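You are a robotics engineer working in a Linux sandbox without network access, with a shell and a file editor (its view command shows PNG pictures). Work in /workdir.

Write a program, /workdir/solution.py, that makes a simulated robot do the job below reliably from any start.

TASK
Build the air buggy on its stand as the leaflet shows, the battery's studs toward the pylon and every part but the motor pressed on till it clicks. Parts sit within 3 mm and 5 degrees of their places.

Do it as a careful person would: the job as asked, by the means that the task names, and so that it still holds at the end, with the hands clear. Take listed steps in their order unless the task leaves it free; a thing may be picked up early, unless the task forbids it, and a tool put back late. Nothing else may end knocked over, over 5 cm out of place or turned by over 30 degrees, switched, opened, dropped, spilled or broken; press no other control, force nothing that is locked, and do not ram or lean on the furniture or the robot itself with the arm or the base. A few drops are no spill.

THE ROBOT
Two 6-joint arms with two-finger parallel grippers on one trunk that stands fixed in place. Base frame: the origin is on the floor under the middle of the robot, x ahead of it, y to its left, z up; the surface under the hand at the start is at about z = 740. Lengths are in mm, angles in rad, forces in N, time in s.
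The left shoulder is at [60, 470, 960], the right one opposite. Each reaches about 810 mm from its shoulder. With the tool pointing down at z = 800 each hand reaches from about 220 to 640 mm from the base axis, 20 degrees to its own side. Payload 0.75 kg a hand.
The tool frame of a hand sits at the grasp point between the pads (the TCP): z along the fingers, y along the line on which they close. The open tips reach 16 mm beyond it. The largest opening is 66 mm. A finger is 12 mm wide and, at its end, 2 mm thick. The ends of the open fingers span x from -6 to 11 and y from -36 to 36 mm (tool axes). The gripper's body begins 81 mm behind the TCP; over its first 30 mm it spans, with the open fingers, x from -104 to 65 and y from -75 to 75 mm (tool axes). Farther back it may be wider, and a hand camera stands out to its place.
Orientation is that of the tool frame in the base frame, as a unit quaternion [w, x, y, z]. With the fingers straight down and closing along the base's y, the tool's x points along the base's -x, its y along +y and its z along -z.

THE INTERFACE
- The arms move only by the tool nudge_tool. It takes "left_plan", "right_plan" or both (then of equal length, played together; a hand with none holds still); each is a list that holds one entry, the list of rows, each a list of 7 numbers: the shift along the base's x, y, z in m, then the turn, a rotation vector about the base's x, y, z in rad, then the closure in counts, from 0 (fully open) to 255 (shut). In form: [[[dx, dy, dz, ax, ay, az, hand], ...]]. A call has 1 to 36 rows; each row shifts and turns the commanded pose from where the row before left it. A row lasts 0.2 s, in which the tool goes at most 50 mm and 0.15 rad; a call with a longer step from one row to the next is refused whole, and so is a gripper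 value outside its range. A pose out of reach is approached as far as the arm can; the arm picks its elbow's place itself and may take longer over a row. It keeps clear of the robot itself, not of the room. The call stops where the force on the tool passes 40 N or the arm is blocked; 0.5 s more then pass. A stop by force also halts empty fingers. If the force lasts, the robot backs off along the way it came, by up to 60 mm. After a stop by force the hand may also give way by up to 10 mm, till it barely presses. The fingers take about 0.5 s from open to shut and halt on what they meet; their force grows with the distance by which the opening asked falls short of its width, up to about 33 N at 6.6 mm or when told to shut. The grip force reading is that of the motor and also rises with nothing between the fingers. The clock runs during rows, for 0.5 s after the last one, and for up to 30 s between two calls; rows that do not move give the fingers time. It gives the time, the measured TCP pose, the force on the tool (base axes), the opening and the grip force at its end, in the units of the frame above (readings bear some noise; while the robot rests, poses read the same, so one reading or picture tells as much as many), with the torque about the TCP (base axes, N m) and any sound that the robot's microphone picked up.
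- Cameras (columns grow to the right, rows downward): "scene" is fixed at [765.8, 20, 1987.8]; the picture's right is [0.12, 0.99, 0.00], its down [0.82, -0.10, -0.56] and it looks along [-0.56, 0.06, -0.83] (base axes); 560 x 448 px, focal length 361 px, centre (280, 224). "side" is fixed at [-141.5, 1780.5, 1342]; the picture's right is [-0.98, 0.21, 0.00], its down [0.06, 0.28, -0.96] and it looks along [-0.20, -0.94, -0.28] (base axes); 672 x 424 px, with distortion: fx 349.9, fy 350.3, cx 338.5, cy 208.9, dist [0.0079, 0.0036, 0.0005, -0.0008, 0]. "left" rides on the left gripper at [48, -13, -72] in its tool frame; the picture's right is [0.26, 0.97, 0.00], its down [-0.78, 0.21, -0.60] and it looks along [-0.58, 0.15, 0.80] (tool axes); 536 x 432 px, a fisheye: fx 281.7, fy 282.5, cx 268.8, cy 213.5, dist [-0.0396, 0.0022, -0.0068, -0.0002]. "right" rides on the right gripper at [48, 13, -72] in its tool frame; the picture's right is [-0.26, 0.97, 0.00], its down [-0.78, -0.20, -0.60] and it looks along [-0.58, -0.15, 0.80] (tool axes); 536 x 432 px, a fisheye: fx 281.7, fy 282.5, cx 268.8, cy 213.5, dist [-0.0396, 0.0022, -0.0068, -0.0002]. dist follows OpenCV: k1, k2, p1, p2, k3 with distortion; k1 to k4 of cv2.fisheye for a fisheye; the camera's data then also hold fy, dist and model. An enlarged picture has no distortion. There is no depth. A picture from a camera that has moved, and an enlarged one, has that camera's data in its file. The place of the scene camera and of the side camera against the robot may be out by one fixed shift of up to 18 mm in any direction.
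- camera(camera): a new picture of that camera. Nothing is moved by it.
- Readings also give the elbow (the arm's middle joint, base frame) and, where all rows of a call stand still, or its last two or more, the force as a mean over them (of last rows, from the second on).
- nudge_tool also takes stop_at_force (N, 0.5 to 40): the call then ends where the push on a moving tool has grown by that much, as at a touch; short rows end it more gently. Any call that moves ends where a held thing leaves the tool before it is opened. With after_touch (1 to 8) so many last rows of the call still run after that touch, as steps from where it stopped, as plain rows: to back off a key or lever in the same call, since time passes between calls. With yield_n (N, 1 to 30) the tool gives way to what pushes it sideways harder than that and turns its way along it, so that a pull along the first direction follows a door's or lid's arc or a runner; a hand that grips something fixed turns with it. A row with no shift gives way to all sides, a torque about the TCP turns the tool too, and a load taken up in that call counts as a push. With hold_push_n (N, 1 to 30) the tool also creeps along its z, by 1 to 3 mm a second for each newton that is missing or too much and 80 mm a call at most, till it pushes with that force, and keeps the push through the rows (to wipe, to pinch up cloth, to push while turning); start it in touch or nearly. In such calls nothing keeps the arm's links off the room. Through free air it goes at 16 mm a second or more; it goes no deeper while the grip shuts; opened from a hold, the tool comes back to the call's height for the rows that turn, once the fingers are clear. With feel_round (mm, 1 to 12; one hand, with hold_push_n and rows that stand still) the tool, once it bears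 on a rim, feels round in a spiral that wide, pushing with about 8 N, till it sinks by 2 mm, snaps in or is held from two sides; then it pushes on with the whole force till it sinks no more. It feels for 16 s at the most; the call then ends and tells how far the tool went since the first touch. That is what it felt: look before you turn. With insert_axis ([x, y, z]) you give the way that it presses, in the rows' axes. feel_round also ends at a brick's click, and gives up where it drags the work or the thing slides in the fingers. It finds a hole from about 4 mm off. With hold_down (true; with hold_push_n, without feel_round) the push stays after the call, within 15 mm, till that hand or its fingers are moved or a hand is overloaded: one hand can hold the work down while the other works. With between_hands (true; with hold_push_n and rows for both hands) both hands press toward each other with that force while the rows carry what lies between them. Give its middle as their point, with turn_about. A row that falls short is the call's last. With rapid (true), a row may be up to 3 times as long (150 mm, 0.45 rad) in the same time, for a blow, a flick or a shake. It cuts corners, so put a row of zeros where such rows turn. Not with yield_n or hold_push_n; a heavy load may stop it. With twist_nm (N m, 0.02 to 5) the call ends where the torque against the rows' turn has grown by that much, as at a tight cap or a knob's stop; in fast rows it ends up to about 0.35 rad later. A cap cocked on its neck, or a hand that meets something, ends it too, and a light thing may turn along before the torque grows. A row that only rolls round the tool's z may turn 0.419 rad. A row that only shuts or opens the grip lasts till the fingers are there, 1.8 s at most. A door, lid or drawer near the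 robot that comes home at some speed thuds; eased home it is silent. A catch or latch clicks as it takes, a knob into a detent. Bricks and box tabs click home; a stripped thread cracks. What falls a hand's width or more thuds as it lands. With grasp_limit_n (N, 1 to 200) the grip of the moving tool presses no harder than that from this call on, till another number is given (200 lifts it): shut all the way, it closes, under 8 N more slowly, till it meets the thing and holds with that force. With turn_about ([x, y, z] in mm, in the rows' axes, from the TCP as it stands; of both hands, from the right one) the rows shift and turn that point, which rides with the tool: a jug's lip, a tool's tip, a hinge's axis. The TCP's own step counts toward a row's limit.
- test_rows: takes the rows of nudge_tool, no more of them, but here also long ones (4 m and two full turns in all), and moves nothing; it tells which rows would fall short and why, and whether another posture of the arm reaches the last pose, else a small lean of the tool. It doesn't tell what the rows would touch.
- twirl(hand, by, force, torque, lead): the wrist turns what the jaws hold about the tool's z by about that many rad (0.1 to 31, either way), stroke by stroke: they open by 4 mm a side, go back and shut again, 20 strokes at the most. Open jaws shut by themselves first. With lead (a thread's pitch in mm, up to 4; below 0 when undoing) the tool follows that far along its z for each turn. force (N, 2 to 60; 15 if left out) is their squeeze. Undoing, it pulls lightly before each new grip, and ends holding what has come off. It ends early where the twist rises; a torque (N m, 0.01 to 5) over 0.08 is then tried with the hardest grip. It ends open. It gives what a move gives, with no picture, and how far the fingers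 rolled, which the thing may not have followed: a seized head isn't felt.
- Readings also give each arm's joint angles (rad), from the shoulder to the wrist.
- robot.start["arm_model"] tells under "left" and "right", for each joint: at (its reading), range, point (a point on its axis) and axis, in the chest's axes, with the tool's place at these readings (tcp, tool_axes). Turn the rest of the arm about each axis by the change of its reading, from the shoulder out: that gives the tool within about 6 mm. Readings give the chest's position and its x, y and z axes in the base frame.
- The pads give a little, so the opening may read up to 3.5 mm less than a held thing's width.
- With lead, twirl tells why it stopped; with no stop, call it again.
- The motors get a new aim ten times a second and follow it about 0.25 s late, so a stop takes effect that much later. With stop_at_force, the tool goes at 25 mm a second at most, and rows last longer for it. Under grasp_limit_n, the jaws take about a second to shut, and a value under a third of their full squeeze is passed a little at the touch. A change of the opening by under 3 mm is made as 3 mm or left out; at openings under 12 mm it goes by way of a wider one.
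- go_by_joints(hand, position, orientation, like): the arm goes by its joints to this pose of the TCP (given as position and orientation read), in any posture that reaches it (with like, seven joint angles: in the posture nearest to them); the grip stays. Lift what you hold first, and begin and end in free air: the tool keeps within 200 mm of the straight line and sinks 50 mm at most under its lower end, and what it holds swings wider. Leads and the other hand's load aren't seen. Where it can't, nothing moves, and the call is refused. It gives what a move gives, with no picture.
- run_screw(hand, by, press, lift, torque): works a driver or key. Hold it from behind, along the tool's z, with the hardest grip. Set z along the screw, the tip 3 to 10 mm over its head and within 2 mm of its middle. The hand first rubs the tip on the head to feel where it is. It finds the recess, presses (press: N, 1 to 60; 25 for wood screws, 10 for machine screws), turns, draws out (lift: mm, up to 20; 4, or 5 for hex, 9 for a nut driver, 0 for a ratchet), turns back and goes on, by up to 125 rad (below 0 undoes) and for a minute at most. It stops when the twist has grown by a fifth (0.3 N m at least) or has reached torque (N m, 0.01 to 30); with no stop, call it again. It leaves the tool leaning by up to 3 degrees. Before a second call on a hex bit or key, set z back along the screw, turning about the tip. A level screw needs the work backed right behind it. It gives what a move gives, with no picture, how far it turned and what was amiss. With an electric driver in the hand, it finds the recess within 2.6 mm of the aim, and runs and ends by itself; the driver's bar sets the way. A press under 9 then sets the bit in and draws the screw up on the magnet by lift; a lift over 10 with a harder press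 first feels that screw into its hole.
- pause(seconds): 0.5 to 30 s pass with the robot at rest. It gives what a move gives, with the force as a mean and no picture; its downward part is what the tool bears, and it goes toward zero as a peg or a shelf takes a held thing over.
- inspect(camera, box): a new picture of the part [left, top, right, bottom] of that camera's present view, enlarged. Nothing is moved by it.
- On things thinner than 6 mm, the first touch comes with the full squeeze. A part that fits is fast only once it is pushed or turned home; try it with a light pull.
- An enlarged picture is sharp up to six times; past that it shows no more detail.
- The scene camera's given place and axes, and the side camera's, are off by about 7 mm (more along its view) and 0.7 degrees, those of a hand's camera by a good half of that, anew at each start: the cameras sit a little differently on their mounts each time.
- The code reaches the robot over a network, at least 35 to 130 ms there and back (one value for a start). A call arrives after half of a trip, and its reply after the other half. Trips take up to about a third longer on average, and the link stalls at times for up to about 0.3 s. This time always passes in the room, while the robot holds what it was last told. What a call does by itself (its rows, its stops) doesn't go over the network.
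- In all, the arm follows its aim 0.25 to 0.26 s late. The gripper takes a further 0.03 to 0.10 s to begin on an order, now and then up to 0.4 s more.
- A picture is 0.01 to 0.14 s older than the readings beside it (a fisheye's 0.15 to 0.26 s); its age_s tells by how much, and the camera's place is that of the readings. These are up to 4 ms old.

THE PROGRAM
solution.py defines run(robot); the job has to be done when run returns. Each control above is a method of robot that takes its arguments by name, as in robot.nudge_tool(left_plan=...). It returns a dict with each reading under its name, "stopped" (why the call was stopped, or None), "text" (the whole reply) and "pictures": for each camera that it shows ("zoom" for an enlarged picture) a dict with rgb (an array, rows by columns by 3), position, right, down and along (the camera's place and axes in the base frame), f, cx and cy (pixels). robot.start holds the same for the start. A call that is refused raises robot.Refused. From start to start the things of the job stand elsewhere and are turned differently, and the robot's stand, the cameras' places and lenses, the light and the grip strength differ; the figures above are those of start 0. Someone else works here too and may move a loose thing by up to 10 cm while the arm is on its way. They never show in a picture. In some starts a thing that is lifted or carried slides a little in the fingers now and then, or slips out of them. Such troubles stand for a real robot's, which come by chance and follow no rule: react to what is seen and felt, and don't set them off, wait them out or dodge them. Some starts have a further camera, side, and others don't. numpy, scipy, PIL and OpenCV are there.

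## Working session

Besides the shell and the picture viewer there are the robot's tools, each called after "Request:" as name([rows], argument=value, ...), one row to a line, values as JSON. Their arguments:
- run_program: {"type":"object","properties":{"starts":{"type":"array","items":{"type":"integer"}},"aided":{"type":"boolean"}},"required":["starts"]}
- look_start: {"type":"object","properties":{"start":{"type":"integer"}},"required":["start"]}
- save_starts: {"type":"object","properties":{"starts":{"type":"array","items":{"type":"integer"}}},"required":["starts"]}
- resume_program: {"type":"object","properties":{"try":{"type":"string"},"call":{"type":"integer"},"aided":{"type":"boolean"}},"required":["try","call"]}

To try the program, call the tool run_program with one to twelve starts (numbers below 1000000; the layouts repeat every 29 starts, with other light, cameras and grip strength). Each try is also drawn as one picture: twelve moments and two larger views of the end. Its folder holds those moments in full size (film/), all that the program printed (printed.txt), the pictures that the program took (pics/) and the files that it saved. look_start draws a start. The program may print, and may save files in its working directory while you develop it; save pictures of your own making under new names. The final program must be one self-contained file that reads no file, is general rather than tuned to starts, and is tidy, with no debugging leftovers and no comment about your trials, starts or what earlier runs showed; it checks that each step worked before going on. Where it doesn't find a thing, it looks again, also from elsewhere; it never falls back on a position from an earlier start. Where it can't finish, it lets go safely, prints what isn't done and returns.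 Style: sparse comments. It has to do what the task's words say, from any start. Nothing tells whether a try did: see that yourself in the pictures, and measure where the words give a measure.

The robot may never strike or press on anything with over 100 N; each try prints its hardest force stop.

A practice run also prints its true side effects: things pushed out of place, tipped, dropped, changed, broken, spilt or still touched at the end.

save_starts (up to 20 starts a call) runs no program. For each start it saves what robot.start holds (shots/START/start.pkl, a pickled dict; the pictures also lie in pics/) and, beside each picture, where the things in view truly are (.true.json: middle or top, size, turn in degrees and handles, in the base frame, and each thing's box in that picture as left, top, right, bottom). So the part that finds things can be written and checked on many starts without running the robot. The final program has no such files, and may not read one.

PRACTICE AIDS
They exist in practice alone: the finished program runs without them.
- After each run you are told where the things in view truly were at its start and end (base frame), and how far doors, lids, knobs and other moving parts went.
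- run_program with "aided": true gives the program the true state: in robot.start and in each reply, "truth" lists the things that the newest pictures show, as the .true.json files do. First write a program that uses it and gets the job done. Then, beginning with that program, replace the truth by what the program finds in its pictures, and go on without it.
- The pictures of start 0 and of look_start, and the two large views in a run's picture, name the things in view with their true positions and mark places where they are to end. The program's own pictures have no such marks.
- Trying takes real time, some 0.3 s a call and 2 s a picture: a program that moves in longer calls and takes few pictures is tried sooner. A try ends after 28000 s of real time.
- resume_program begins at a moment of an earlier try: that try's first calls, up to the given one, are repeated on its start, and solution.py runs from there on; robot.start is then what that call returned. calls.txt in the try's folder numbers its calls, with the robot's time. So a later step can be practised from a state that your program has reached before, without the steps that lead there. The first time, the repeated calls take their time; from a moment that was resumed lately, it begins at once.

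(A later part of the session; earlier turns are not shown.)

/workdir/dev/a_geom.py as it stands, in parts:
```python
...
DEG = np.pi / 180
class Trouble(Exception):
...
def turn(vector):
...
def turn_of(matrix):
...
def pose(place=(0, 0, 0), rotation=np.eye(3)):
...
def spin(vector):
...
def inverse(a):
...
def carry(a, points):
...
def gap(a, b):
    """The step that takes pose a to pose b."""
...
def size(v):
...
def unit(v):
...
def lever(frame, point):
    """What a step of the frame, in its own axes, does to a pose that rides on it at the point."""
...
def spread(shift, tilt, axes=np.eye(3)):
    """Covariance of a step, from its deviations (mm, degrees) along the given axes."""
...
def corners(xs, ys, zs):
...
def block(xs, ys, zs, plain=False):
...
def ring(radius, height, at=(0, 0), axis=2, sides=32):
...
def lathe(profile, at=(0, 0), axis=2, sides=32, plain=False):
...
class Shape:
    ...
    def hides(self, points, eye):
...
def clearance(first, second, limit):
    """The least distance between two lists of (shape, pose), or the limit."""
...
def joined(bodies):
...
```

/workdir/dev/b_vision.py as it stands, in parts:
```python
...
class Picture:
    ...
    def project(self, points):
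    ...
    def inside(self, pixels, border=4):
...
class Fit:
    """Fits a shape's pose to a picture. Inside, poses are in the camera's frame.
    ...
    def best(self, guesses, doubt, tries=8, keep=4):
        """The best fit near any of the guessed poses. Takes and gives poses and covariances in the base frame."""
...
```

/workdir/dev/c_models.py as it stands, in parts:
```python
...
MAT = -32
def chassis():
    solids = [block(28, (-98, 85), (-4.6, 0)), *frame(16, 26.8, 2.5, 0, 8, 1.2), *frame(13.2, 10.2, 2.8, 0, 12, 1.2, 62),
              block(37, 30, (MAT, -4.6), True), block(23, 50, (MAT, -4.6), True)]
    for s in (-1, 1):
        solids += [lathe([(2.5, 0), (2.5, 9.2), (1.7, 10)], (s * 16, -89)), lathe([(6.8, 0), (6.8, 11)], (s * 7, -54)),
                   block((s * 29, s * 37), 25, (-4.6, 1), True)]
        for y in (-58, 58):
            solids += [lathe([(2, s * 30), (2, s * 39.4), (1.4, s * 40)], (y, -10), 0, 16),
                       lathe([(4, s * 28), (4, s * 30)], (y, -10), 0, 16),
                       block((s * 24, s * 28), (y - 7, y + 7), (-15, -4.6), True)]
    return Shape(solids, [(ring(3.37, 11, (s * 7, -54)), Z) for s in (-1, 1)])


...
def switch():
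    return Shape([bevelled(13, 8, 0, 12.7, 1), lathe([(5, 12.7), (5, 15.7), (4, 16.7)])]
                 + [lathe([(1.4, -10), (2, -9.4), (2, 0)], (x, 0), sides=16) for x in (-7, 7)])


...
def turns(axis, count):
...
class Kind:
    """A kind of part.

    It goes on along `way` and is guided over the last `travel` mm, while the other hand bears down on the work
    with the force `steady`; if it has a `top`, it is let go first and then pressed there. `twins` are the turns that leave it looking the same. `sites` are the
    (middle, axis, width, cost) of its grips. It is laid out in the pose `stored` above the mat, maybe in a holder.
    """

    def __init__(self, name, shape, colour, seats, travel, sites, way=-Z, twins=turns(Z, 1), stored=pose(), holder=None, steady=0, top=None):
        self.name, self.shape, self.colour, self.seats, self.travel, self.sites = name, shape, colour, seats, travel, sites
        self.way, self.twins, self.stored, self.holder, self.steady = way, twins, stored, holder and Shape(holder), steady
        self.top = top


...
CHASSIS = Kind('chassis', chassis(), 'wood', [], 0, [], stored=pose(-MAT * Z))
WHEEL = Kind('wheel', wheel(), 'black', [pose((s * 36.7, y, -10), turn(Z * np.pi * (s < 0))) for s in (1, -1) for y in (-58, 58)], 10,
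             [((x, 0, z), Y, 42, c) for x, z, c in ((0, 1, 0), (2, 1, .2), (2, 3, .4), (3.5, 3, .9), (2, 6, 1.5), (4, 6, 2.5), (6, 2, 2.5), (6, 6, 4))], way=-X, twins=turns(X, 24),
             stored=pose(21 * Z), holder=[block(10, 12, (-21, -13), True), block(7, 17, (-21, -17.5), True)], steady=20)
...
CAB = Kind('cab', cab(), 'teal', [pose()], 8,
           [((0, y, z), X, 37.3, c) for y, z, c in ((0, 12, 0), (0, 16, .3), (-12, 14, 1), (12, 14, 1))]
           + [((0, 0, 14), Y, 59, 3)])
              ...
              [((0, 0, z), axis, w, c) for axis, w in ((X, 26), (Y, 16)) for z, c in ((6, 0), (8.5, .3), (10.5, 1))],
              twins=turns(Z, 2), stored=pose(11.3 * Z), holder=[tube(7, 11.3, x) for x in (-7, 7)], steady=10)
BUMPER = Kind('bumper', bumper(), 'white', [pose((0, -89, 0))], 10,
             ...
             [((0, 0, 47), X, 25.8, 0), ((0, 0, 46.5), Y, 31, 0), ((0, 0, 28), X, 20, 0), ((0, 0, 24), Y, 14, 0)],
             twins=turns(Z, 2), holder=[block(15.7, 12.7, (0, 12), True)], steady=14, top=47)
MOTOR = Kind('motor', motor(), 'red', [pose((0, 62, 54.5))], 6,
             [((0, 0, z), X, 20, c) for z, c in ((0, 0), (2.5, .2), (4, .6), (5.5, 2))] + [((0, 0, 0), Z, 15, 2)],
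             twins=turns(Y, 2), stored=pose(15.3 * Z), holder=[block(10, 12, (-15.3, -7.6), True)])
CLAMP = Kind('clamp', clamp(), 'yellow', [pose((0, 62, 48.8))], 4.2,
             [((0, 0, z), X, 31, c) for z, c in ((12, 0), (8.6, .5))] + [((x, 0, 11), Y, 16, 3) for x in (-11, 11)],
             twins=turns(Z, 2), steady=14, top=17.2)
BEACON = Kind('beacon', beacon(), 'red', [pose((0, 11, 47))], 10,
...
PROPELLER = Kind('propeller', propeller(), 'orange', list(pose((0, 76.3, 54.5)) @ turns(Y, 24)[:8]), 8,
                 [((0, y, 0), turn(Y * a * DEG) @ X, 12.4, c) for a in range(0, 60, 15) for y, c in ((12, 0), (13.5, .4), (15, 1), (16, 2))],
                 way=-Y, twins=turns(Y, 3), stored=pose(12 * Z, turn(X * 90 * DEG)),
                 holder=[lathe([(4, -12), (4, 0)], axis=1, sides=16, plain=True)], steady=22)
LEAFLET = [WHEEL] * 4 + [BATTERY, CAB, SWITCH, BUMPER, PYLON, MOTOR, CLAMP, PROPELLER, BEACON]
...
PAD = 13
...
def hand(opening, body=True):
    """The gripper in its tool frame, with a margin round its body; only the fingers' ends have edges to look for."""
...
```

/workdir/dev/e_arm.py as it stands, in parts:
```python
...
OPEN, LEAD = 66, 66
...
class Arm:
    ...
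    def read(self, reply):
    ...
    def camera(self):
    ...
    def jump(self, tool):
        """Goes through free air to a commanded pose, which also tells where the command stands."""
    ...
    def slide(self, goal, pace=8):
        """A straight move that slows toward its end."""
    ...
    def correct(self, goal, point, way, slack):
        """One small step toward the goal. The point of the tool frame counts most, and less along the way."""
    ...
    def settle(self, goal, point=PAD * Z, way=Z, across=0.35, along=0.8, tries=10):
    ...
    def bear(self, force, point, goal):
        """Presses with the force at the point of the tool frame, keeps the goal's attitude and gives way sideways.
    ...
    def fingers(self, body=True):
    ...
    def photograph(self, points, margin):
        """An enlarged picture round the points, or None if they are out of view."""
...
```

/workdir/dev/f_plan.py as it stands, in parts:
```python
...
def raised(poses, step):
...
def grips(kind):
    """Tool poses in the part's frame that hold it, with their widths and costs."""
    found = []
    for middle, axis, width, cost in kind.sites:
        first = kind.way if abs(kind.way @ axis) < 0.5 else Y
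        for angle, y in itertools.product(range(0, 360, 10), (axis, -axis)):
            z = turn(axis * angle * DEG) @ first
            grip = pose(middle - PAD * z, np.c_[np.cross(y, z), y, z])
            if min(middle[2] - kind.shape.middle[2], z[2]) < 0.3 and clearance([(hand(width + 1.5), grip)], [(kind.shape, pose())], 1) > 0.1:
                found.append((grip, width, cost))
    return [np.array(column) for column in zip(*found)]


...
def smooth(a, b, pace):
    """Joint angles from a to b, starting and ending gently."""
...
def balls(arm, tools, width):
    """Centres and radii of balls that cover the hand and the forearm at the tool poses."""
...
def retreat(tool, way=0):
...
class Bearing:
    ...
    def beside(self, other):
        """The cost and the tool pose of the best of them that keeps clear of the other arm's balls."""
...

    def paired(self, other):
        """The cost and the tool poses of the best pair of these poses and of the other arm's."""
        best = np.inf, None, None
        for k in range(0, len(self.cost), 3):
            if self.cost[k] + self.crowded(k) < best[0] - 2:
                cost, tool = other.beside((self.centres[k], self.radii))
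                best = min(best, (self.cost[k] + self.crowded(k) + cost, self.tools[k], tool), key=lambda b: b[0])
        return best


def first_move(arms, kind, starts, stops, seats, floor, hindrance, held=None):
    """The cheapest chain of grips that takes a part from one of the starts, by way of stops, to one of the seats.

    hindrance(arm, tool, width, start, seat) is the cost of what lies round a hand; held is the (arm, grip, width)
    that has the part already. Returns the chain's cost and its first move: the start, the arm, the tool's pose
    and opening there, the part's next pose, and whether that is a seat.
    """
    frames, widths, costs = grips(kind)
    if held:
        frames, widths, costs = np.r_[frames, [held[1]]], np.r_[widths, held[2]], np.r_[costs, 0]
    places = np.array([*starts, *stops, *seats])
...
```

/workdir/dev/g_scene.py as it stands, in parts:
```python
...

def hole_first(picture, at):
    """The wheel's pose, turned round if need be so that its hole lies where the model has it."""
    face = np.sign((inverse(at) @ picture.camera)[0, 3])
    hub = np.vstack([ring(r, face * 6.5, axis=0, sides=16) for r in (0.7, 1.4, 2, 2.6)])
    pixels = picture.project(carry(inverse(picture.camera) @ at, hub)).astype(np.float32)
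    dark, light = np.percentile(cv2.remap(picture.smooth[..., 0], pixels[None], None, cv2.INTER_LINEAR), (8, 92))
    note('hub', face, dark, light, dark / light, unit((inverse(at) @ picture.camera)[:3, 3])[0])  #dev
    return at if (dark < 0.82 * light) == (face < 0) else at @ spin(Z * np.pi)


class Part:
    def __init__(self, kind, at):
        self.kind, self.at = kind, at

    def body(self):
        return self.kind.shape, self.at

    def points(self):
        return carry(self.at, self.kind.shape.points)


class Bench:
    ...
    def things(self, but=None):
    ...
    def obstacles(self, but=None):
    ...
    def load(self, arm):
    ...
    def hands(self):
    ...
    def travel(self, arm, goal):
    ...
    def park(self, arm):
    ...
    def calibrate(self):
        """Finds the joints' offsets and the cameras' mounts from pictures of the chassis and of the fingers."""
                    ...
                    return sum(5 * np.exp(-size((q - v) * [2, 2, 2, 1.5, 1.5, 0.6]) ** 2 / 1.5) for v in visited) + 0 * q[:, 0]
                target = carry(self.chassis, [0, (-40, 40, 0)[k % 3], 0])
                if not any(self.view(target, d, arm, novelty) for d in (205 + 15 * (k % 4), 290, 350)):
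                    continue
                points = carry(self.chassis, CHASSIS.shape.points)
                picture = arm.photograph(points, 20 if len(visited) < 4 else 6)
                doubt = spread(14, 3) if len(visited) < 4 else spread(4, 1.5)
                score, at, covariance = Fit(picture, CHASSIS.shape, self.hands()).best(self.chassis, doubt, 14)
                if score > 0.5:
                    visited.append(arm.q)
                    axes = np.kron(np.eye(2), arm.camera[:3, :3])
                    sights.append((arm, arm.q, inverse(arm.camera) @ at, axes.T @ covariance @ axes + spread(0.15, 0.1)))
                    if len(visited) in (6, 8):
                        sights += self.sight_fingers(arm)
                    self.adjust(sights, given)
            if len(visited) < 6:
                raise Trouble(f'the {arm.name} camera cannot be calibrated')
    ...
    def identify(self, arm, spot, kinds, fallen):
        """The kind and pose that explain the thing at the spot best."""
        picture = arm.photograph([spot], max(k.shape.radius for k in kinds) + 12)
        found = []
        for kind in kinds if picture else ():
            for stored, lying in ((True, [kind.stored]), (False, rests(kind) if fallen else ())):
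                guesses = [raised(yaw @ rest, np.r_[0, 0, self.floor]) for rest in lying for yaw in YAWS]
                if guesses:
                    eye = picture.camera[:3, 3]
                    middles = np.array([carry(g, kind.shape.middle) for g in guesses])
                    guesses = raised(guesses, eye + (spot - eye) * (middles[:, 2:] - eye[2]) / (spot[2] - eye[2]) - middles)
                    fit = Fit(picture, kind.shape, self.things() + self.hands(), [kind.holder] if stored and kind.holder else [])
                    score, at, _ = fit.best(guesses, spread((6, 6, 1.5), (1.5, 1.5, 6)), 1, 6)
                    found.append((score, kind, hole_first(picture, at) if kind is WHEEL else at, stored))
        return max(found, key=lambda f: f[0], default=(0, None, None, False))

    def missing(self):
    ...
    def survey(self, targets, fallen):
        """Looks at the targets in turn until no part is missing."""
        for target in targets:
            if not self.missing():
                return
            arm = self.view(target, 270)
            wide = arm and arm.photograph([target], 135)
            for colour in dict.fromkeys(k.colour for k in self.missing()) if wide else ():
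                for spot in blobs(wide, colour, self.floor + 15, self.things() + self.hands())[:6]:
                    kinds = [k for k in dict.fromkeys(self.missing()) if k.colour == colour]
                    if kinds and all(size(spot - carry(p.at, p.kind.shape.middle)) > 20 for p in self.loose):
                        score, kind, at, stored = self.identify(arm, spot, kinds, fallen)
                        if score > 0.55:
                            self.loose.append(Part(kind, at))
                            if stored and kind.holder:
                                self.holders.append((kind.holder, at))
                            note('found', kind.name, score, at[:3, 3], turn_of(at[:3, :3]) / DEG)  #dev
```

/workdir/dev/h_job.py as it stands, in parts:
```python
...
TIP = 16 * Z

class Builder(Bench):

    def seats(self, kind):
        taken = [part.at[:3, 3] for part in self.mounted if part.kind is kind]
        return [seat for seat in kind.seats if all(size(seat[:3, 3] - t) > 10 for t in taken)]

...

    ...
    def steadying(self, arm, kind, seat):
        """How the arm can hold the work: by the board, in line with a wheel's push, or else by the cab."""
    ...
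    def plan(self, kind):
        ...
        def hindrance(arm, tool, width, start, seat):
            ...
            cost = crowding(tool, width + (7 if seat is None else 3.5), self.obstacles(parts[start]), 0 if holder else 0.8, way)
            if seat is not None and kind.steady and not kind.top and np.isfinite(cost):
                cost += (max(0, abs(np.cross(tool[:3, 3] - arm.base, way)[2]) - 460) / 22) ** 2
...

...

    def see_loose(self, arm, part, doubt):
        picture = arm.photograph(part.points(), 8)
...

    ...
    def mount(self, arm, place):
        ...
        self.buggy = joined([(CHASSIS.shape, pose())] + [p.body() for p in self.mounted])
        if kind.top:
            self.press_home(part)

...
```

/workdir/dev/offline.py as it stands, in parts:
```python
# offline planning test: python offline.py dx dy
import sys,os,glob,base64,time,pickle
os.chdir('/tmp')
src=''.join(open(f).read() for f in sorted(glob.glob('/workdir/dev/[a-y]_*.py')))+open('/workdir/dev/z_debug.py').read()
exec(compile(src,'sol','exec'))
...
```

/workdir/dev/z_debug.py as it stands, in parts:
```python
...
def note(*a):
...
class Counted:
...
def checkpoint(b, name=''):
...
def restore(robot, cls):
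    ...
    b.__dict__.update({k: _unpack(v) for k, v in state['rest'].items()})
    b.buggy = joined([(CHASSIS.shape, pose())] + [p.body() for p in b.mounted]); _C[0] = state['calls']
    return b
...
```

View /workdir/pics/a.png

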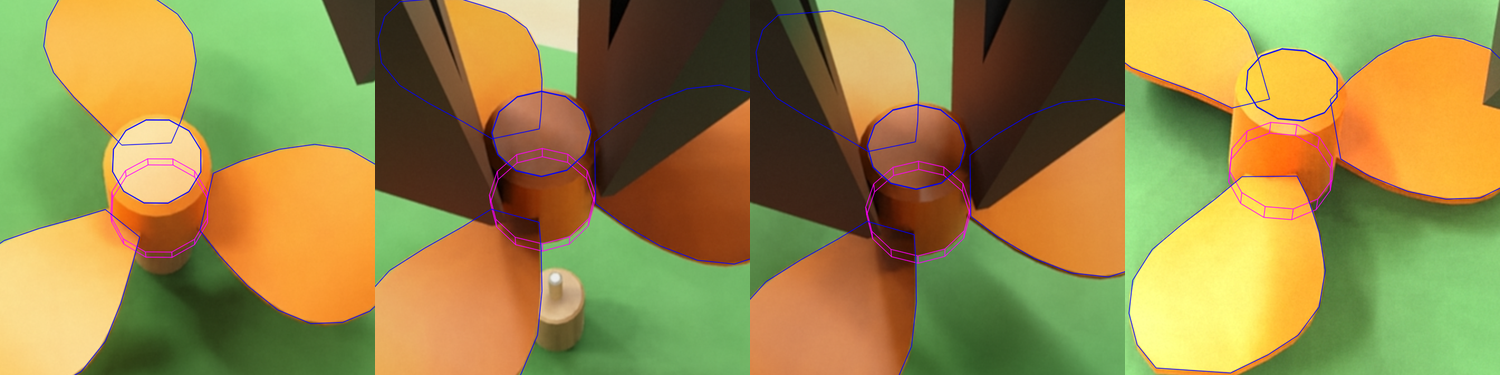

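```bash
cd /workdir/dev && cp h_job.py old/h_job_v1.py && cp f_plan.py old/f_plan_v1.py && python - <<'EOF'
s=open('c_models.py').read()
s=s.replace('''    It goes on along `way` and is guided over the last `travel` mm, while the other hand bears down on the work
    with the force `steady`; if it has a `top`, it is let go first and then pressed there. `twins` are the turns that leave it looking the same. `sites` are the
    (middle, axis, width, cost) of its grips. It is laid out in the pose `stored` above the mat, maybe in a holder.
''','''    It goes on along `way` and is guided over the last `travel` mm, while the other hand bears down on the work
    with the force `steady`. `twins` are the turns that leave it looking the same. `sites` are the (middle, axis,
    width, cost) of its grips. It is laid out in the pose `stored` above the mat, maybe in a holder.
''')
s=s.replace(", steady=0, top=None):",", steady=0):").replace("        self.top = top\n","")
s=s.replace(", steady=14, top=47)",")").replace(", steady=14, top=17.2)",")").replace("for x in (-7, 7)], steady=10)","for x in (-7, 7)])")
s=s.replace("stored=pose(12 * Z, turn(X * 90 * DEG))","stored=pose(10 * Z, turn(X * 90 * DEG))").replace("lathe([(4, -12), (4, 0)]","lathe([(4, -10), (4, 1.8)]")
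s=s.replace("block(37, 30, (MAT, -4.6), True)","block(37.5, 31, (MAT, -4.6), True)")
open('c_models.py','w').write(s)

s=open('f_plan.py').read()
a=s.index("\n    def paired("); b=s.index("\n\ndef first_move")
s=s[:a]+s[b:]
s=s.replace('''            if min(middle[2] - kind.shape.middle[2], z[2]) < 0.3 and clearance([(hand(width + 1.5), grip)], [(kind.shape, pose())], 1) > 0.1:
''','''            fingers = [(hand(min(width + extra, OPEN)), grip) for extra in (1.5, 8)]
            if min(middle[2] - kind.shape.middle[2], z[2]) < 0.3 and clearance(fingers, [(kind.shape, pose())], 1) > 0.1:
''')
open('f_plan.py','w').write(s)

s=open('g_scene.py').read()
a=s.index("def hole_first"); b=s.index("class Part:")
s=s[:a]+'''def hole_first(picture, at, screens):
    """The wheel's pose, turned round if its hub shows that the hole lies at the other side."""
    eye = inverse(at) @ picture.camera[:, 3]
    face = np.sign(eye[0])
    hub = carry(at, np.vstack([ring(r, face * 6.5, axis=0, sides=16) for r in (0.7, 1.4, 2, 2.6)]))
    pixels = picture.project(carry(inverse(picture.camera), hub)).astype(np.float32)
    hidden = any(shape.hides(carry(inverse(there), hub), (inverse(there) @ picture.camera)[:3, 3]).any() for shape, there in screens)
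    dark, light = np.percentile(cv2.remap(picture.smooth[..., 0], pixels[None], None, cv2.INTER_LINEAR), (8, 92))
    note('hub', face, dark, light, dark / light, unit(eye[:3] - face * 6.5 * X)[0], hidden)  #dev
    if hidden or abs(unit(eye[:3] - face * 6.5 * X)[0]) < 0.2 or not picture.inside(pixels).all():
        return at
    return at if (dark < 0.82 * light) == (face < 0) else at @ spin(Z * np.pi)


'''+s[b:]
s=s.replace("hole_first(picture, at) if kind is WHEEL","hole_first(picture, at, self.hands()) if kind is WHEEL")
s=s.replace("if score > 0.55:","if score > 0.5:")
open('g_scene.py','w').write(s)

s=open('h_job.py').read()
a=s.index("    def see_loose(")
s=s[:a]
s=s.replace("kind.steady and not kind.top and","kind.steady and")
s+='''    # ------------------------------------------------------------ looking

    def refit(self, picture, kind, at, doubt, screens):
        """The part's pose as the picture shows it near the given one, or None."""
        if not picture:
            return None
        guesses = at @ turns(Y, 36)[np.arange(-6, 6)] if kind is PROPELLER else at
        score, found, covariance = Fit(picture, kind.shape, screens).best(guesses, doubt, 4 if kind is PROPELLER else 24, 7)
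        note('part', kind.name, score, gap(at, found) / [1, 1, 1, DEG, DEG, DEG])  #dev
        return None if score < 0.42 else hole_first(picture, found, screens) if kind is WHEEL else found

    def see_loose(self, arm, part):
        """Brings the part's pose up to date, and tells whether it lay about as thought."""
        before = part.at
        part.at = self.refit(arm.photograph(part.points(), 10), part.kind, before, spread((3.5, 3.5, 1.5), (1.5, 1.5, 4)),
                             self.things(part) + self.hands())
        if part.at is None:
            self.loose.remove(part)
            self.last_seen = before[:3, 3]
            raise Trouble(f'the {part.kind.name} is not where it was')
        return alike(before, part.at, 6, 8)

    def see_held(self, arm):
        """Brings the held part's pose up to date, and tells whether it lay about as thought."""
        part = self.held[arm]
        picture, before = arm.photograph(carry(arm.tool, part.points()), 9), part.at
        pivot = lever(arm.tool @ pose(PAD * Z), carry(arm.tool, before[:3, 3]))
        doubt = pivot @ spread((2, 0.5, 2), (1.5, 6, 1.5)) @ pivot.T
        screens = [(a.fingers(False), a.tool) for a in self.arms] + [(self.buggy, self.chassis)]
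        at = self.refit(picture, part.kind, arm.tool @ before, doubt, screens) if arm.width > 3 else None
        if at is None:
            raise Trouble(f'the {part.kind.name} is not in the fingers as it should be')
        part.at = inverse(arm.tool) @ at
        return alike(before, part.at, 2.5, 4)

    def see_buggy(self, arm, near):
        points = carry(self.chassis, self.buggy.at)
        picture = arm.photograph(points[size(points - near) < 85], 3)
        if picture:
            score, at, _ = Fit(picture, self.buggy, self.hands()).best(self.chassis, spread((2, 2, 0.7), (0.7, 0.5, 1.5)), 12)
            note('buggy', score, gap(self.stand, at) / [1, 1, 1, DEG, DEG, DEG])  #dev
            if score > 0.42:
                self.chassis = at
                return
        raise Trouble('the buggy is not where it was')

    # ------------------------------------------------------------ taking and setting down

    def pick(self, part, arm, tool, width):
        grip = inverse(part.at) @ tool
        self.park(arm.partner)
        arm.grip(width + 24)
        self.travel(arm, raised(tool, 40 * retreat(tool)))
        if not self.see_loose(arm, part):
            return
        arm.grip(width + 8)
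        tool = part.at @ grip
        arm.slide(raised(tool, 14 * retreat(tool)))
        arm.settle(raised(tool, 14 * retreat(tool)), across=1.2, along=3, way=retreat(tool))
        arm.slide(raised(tool, 1.5 * retreat(tool)), 3)
        arm.settle(tool, across=0.6, along=0.7)
        arm.grip(0)
        note('shut', arm.width, width, arm.miss(tool, PAD * Z) / [1, 1, 1, DEG, DEG, DEG])  #dev
        if abs(arm.width + 1.3 - width) > 2.7:
            arm.grip(width + 8)
            raise Trouble(f'the fingers missed the {part.kind.name}')
        self.loose.remove(part)
        part.at, self.held[arm] = inverse(arm.tool) @ part.at, part
        start = arm.tool
        arm.slide(raised(start, 14 * Z), 3)
        arm.slide(raised(start, 26 * Z))
        self.see_held(arm)

    def let_go(self, arm, way=0):
        self.held[arm] = None
        arm.grip(arm.width + 6.5)
        self.withdraw(arm, way)

    def withdraw(self, arm, way=0):
        clear = raised(arm.tool, 12 * retreat(arm.tool, way))
        arm.slide(clear, 4)
        arm.slide(raised(clear, 28 * retreat(clear)))

    def set_down(self, arm, place):
        part = self.held[arm]
        self.travel(arm, raised(place @ inverse(part.at), 14 * Z))
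        if not self.see_held(arm):
            return
        goal = place @ inverse(part.at)
        arm.slide(raised(goal, 2.5 * Z), 3)
        arm.settle(raised(goal, -0.8 * Z), across=2, along=0.5, tries=4)
        note('down', arm.miss(goal, PAD * Z) / [1, 1, 1, DEG, DEG, DEG], arm.force)  #dev
        part.at = raised(place, (arm.tool @ part.at - place)[:3, 3] * [1, 1, 0])
        self.loose.append(part)
        self.let_go(arm)

    # ------------------------------------------------------------ pressing on

    def steady(self, arm, tool, force):
        """Bears down with the shut fingertips on what lies under them at the tool pose."""
        if tool is None:
            raise Trouble(f'the {arm.name} hand has no room to hold the work')
        arm.grip(0)
        self.travel(arm, raised(tool, 6 * Z + 25 * retreat(tool)))
        arm.slide(raised(tool, 6 * Z), 5)
        arm.settle(raised(tool, 3 * Z), TIP, across=1, along=1.5)
        arm.settle(raised(tool, -1 * Z), TIP, across=2, along=1, tries=2)
        for share in (0.3, 1):
            arm.bear(-share * force * Z, TIP, tool)
        note('steady', arm.name, np.arccos(-tool[2, 2]) / DEG, arm.miss(tool, TIP) / [1, 1, 1, DEG, DEG, DEG], arm.force)  #dev

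    def lift_off(self, arm):
        arm.bear(0 * Z, TIP, arm.tool)
        self.withdraw(arm)

    def aim(self, arm, seat, short=0):
        """The tool pose that has the held part so many mm short of the seat."""
        part = self.held[arm]
        return self.chassis @ seat @ pose(-short * part.kind.way) @ inverse(part.at)

    def push_home(self, arm, seat):
        """Creeps into the lead-in and then presses harder and harder. Tells whether the part went home."""
        part, kind, clicks = self.held[arm], self.held[arm].kind, arm.clicks
        way, goal, depths = (self.chassis @ seat)[:3, :3] @ kind.way, self.aim(arm, seat), kind.shape.points @ kind.way
        nose, tail = carry(part.at, np.outer((depths.max(), depths.min()), kind.way))
        # Beyond the stand's ends, a push from above leans toward its middle, so that the buggy doesn't tip.
        lean = 0 if kind.steady or abs(seat[1, 3]) < 45 else -0.22 * np.sign(seat[1, 3]) * self.chassis[:3, 1]

        def short():
            return arm.miss(goal, nose)[:3] @ way

        def state():  #dev
            miss = arm.miss(goal, nose)  #dev
            return miss[:3] @ way, miss[:3] - (miss[:3] @ way) * way, miss[3:] / DEG, arm.force  #dev

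        stalls = 0
        try:
            for _ in range(40):
                before, aside = short(), size(np.cross(arm.miss(goal, nose)[:3], way))
                if stalls == 4 or before < (1 if kind is MOTOR else kind.travel - 3):
                    break
                waiting = aside > 0.6 and kind.travel < before < kind.travel + 2
                arm.correct(raised(goal, -way * (before - (0.2 if waiting else 1.5))), nose, way, 1)
                note('in', *state())  #dev
                stalls = stalls + 1 if before - short() < 0.3 and not waiting else 0
            for force in (2, 3) if kind is MOTOR else (4, 7, 10, 13, 16, 18, 20, 22, 25, 28):
                arm.bear(force * (way + lean), tail, goal)
                note('bear', force, *state())  #dev
                if arm.clicks > clicks or short() < -9 or short() > 3.5 and force > 15:
                    break
        except Stopped:
            pass
        arm.bear(0 * way, nose, goal)
        note('seated', arm.clicks - clicks, *state())  #dev
        return short() < 1.5 if kind is MOTOR else arm.clicks > clicks

    def mount(self, arm, place):
        part, kind, helper = self.held[arm], self.held[arm].kind, arm.partner
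        seat, way = inverse(self.chassis) @ place, place[:3, :3] @ kind.way
        self.park(helper)
        self.travel(arm, raised(self.aim(arm, seat, kind.travel + (18 if kind in (CAB, CLAMP) else 9)), 6 * Z * (kind.way[2] == 0)))
        self.see_buggy(arm, place[:3, 3])
        if not self.see_held(arm):
            return
        arm.slide(self.aim(arm, seat, kind.travel + 4.5), 3)
        if kind.steady:
            self.steady(helper, self.steadying(helper, kind, place).beside(balls(arm, self.aim(arm, seat), arm.width + 8))[1], kind.steady)
        self.see_buggy(arm, place[:3, 3])
        home = self.see_held(arm) and self.push_home(arm, seat)
        if home:
            self.see_buggy(arm, place[:3, 3])  #dev
            self.see_held(arm)  #dev
            note('home', gap(seat, inverse(self.chassis) @ arm.tool @ part.at) / [1, 1, 1, DEG, DEG, DEG])  #dev
            part.at = seat
            self.mounted.append(part)
            self.buggy = joined([(CHASSIS.shape, pose())] + [p.body() for p in self.mounted])
            self.let_go(arm, way)
        else:
            arm.slide(raised(arm.tool, way * (arm.miss(self.aim(arm, seat, kind.travel + 9), PAD * Z)[:3] @ way)), 2)
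        if kind.steady:
            self.lift_off(helper)
        if not home:
            raise Trouble(f'the {kind.name} did not go home')

    # ------------------------------------------------------------ the job

    def recover(self):
        """Brings both hands clear after a mishap, and finds out what they still hold."""
        for arm in self.arms:
            arm.bear(0 * Z, TIP, arm.tool)
            if self.held[arm] and arm.width < 3:
                self.held[arm], self.last_seen = None, arm.tool[:3, 3]
            if clearance([(shape, arm.tool @ at) for shape, at in [(arm.fingers(), pose()), *self.load(arm)]], self.obstacles(), 12) < 12:
                self.withdraw(arm)

    def step(self, kind):
        if not any(part.kind is kind for part in [*self.loose, *filter(None, self.held.values())]):
            self.search(kind)
        part, arm, tool, width, place, seated = self.plan(kind)
        if not self.held[arm]:
            self.pick(part, arm, tool, width)
        elif seated:
            self.mount(arm, place)
        else:
            self.set_down(arm, place)

    def search(self, kind):
        targets = carry(self.stand, corners((-130, 0, 110), range(-260, 261, 130), [MAT]))
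        self.survey([self.last_seen, *sorted(targets, key=lambda t: size(t - self.last_seen))], True)
        if not any(part.kind is kind for part in self.loose):
            raise Trouble(f'the {kind.name} is not to be seen')

    def fit(self, kind):
        count, mishaps = len(self.mounted), 0
        for _ in range(30):
            try:
                self.step(kind)
            except Trouble as trouble:
                note('TROUBLE', trouble)  #dev
                mishaps += 1
                self.recover()
                if mishaps > 2:
                    raise
            if len(self.mounted) > count:
                return
        raise Trouble(f'the {kind.name} does not get to its place')

    def prepare(self):
        for arm in self.arms:
            arm.jump(arm.home)
        self.calibrate()
        for a in self.arms: note(a.name, a.offsets * 1e3, a.base, a.mount[:3, 3], a.sag * 1e3)  #dev
        note(self.chassis[:3, 3], turn_of(self.chassis[:3, :3]) / DEG)  #dev
        self.last_seen = carry(self.stand, MAT * Z)
        self.survey(carry(self.stand, [(x, y, MAT) for y in (210, -200) for x in (-60, 60)] + [(0, -130, MAT), (0, 130, MAT)]), False)
        note('missing', [k.name for k in self.missing()])  #dev


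def run(robot):
    robot = Counted(robot)  #dev
    builder = Builder(robot)
    if _STATE: builder = restore(robot, Builder)  #dev
    try:
        if not _STATE:  #dev
            builder.prepare()
        for kind in LEAFLET[len(builder.mounted):]:
            checkpoint(builder, kind.name)  #dev
            builder.fit(kind)
        note('DONE')  #dev
    except Trouble as trouble:
        note('GAVE UP', trouble)  #dev
        print('Not done:', trouble)
    for arm in builder.arms:
        builder.park(arm)
'''
s=s.replace('''

class Builder(Bench):
''','''

def alike(a, b, shift, tilt):
    step = gap(a, b)
    return size(step[:3]) < shift and size(step[3:]) < tilt * DEG


class Builder(Bench):
''')
open('h_job.py','w').write(s)
s=open('z_debug.py').read()
s=s.replace("    b.buggy = joined","    b.__dict__.setdefault('last_seen', b.stand[:3, 3])\n    b.buggy = joined")
open('z_debug.py','w').write(s)
s=open('offline.py').read()
s=s[:s.index("        if kind.top")]
open('offline.py','w').write(s)
EOF
python build.py 022:782
```

```text
1572 lines
```

Request:
resume_program(try="022_start0", call=782)

```text
start 0: the program ran to its end; ended at 1594 s after 127 calls; force stops 0; side effects: none; picture: runs/025_start0/film.png
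truly, at the start (base frame, mm): buggy motor middle [450.0, -130.0, 780.0], turned 0.0 degrees; buggy wheel middle [335.0, 277.0, 786.0], turned -90.0 degrees; buggy wheel middle [335.0, 201.0, 786.0], turned -90.0 degrees; buggy wheel middle [397.0, 277.0, 786.0], turned -90.0 degrees; buggy wheel middle [397.0, 201.0, 786.0], turned -90.0 degrees; motor pylon middle [520.0, -140.0, 791.0], turned -90.0 degrees; motor clamp middle [450.0, -215.0, 773.0], turned -90.0 degrees; buggy propeller middle [520.0, -220.0, 785.0], turned -90.0 degrees; purple block battery middle [375.0, -145.0, 774.0], turned -90.0 degrees; buggy cab middle [500.0, 240.0, 788.0], turned -90.0 degrees; roof beacon middle [385.0, -225.0, 783.0], turned -90.0 degrees; buggy switch middle [315.0, -140.0, 780.0], turned -90.0 degrees; buggy bumper middle [320.0, -215.0, 772.0], turned 0.0 degrees; front right axle middle [398.0, -33.0, 787.0], turned to 0.0 degrees (shut 0.0, open 360.0); buggy chassis middle [430.0, 18.0, 795.0], turned -90.0 degrees; rear right axle middle [398.0, 83.0, 787.0], turned to 0.0 degrees (shut 0.0, open 360.0)
truly, at the end (base frame, mm): buggy motor middle [432.0, 93.0, 852.0], turned 0.0 degrees; buggy wheel middle [471.0, -33.0, 787.0], turned 83.0 degrees; buggy wheel middle [394.0, -32.0, 787.0], turned 90.0 degrees; buggy wheel middle [394.0, 84.0, 787.0], turned -90.0 degrees; buggy wheel middle [468.0, 83.0, 787.0], turned -90.0 degrees; motor pylon middle [431.0, 88.0, 824.0], turned -90.0 degrees; motor clamp middle [431.0, 88.0, 855.0], turned 89.0 degrees; buggy propeller middle [524.0, -217.0, 785.0], turned -32.0 degrees; buggy cab middle [431.0, 26.0, 821.0], turned -90.0 degrees; roof beacon middle [385.0, -225.0, 783.0], turned -90.0 degrees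; buggy switch middle [430.0, -28.0, 812.0], turned 90.0 degrees; buggy bumper middle [430.0, -63.0, 804.0], turned -90.0 degrees
truly, parts that move: front right axle turns from 0 (shut) to 360 (open) degrees: 0 at the start, 0 to 0 on the way, 0 at the end; rear right axle turns from 0 (shut) to 360 (open) degrees: 0 at the start, -6.3 to 0 on the way, -6.3 at the end; front left axle turns from 0 (shut) to 360 (open) degrees: -6 at the start, -6 to -1.4 on the way, -2.6 at the end
Not done: the fingers missed the propeller
```

```bash
cd /workdir && ./lg 025 ' in |CHECKPOINT .* hover' 130 | sed 's/ [0-9]*s\]/]/'; tail -5 runs/025*/printed.txt
```

```text
[782 p0] CHECKPOINT 782 clamp
[782 p0] chain [('right', (40.0), (31), ([433., 85., 847.]))] 8
[782 p0] plan clamp 1.07
[788 p1] part clamp 0.80 [1.18 2.19 0.12 -0.07 0.36 0.13]
[794 p1] shut 30.20 31 [0.44 0.15 0.6 0.4 0.04 -0.16]
[798 p2] part clamp 0.83 [-0.36 -0.21 -0.59 -0.33 -0.08 0.27]
[798 p2] chain [('right', (41.0), (31.2), ([433., 85., 847.]))] 2
[798 p2] plan clamp 0.65
[803 p3] buggy 0.72 [0.35 -0. -0.21 -0.02 -0.09 0.47]
[805 p4] part clamp 0.83 [0.03 0.01 -0.07 -0.04 -0.04 -0.03]
[808 p5] buggy 0.69 [0.58 -0.3 -0.03 -0.08 -0.18 0.53]
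[810 p6] part clamp 0.83 [-0. 0.01 -0. -0.01 -0.01 -0.03]
[821 p6] bear 4 1.32 [-1.07 -0.49 -0.] [-0.43 -0.12 0.44] [-3.7 -2.8 5.8]
[822 p6] bear 7 1.16 [-1.49 -0.94 -0.] [-0.62 -0.29 0.89] [3.1 4.8 10.]
[823 p6] bear 10 1.16 [-1.53 -0.76 -0.] [-0.61 -0.64 1.29] [-4.4 -2.8 11.3]
[824 p6] TEXT heard: snap
[824 p6] bear 13 0.35 [-1.59 -0.42 -0.01] [-0.63 -0.69 1.36] [-0.1 3.4 14.2]
[825 p6] seated 1 0.56 [-1.37 -0.32 -0.01] [-0.52 -0.47 1.16] [0.8 1.1 1.6]
[827 p7] buggy 0.71 [0.91 0.51 0.14 -0.05 -0.08 -0.32]
[829 p8] part clamp 0.85 [-0.05 -0.11 0.09 0.04 0.02 0.05]
[829 p8] home [-0.07 -0.69 0.53 0.47 0.3 -0.2]
[832 p8] CHECKPOINT 832 propeller
[832 p8] chain [('right', (9.0), (12.4), ([319., -27., 764.])), ('left', (20.0), (12.4), ([435., 100., 853.]))] 535
[832 p8] plan propeller 7.84
[836 p9] part propeller 0.86 [1.25 0.89 -2.02 0.15 -1.32 0.1]
[853 p9] shut 15.30 12.40 [-1.59 0.36 -0.76 -0.44 0.07 0.28]
[854 p9] TROUBLE the fingers missed the propeller
[858 p9] chain [('right', (10.0), (12.4), ([319., -27., 764.])), ('left', (20.0), (12.4), ([435., 100., 853.]))] 537
[858 p9] plan propeller 7.84
[862 p10] part propeller 0.86 [-0.16 0.14 -0.15 -0.07 -0.02 16.56]
[862 p10] chain [('right', (10.0), (12.4), ([319., -27., 764.])), ('left', (20.0), (12.4), ([435., 100., 853.]))] 538
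[862 p10] plan propeller 7.84
[865 p11] part propeller 0.86 [-0.06 0.49 0.22 0.02 -0.03 0.05]
[880 p11] shut 15.10 12.40 [-1.55 -0.1 -1.33 0.03 0.32 0.22]
[881 p11] TROUBLE the fingers missed the propeller
[885 p11] chain [('right', (10.0), (12.4), ([319., -27., 764.])), ('left', (20.0), (12.4), ([435., 100., 853.]))] 541
[885 p11] plan propeller 7.86
[889 p12] part propeller 0.84 [0.15 0.08 -0.01 -0.06 -0.01 27.2]
[889 p12] chain [('right', (10.0), (12.4), ([319., -27., 764.])), ('left', (20.0), (12.4), ([435., 100., 853.]))] 546
[889 p12] plan propeller 7.86
[892 p13] part propeller 0.85 [-0.32 0.18 -0.01 -0.03 0.03 -0.07]
[901 p13] shut 14.60 12.40 [-0.14 -0.04 -0.69 0.02 -0.01 0.07]
[902 p13] TROUBLE the fingers missed the propeller
[906 p13] GAVE UP the fingers missed the propeller
Not done: the fingers missed the propeller
```

```bash
cd /workdir; ls dev; wc -l dev/[a-z]_*.py
```

```text
a_geom.py
b_vision.py
build.py
c_models.py
d_kin.py
e_arm.py
f_plan.py
g_scene.py
h_job.py
lib.py
look.py
offline.py
old
plot.py
tr.py
x_jam.txt
x_keys.txt
x_ramp.txt
x_see.txt
z_debug.py
  222 dev/a_geom.py
  145 dev/b_vision.py
  149 dev/c_models.py
   42 dev/d_kin.py
  178 dev/e_arm.py
  208 dev/f_plan.py
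  248 dev/g_scene.py
  320 dev/h_job.py
   58 dev/z_debug.py
 1570 total
```

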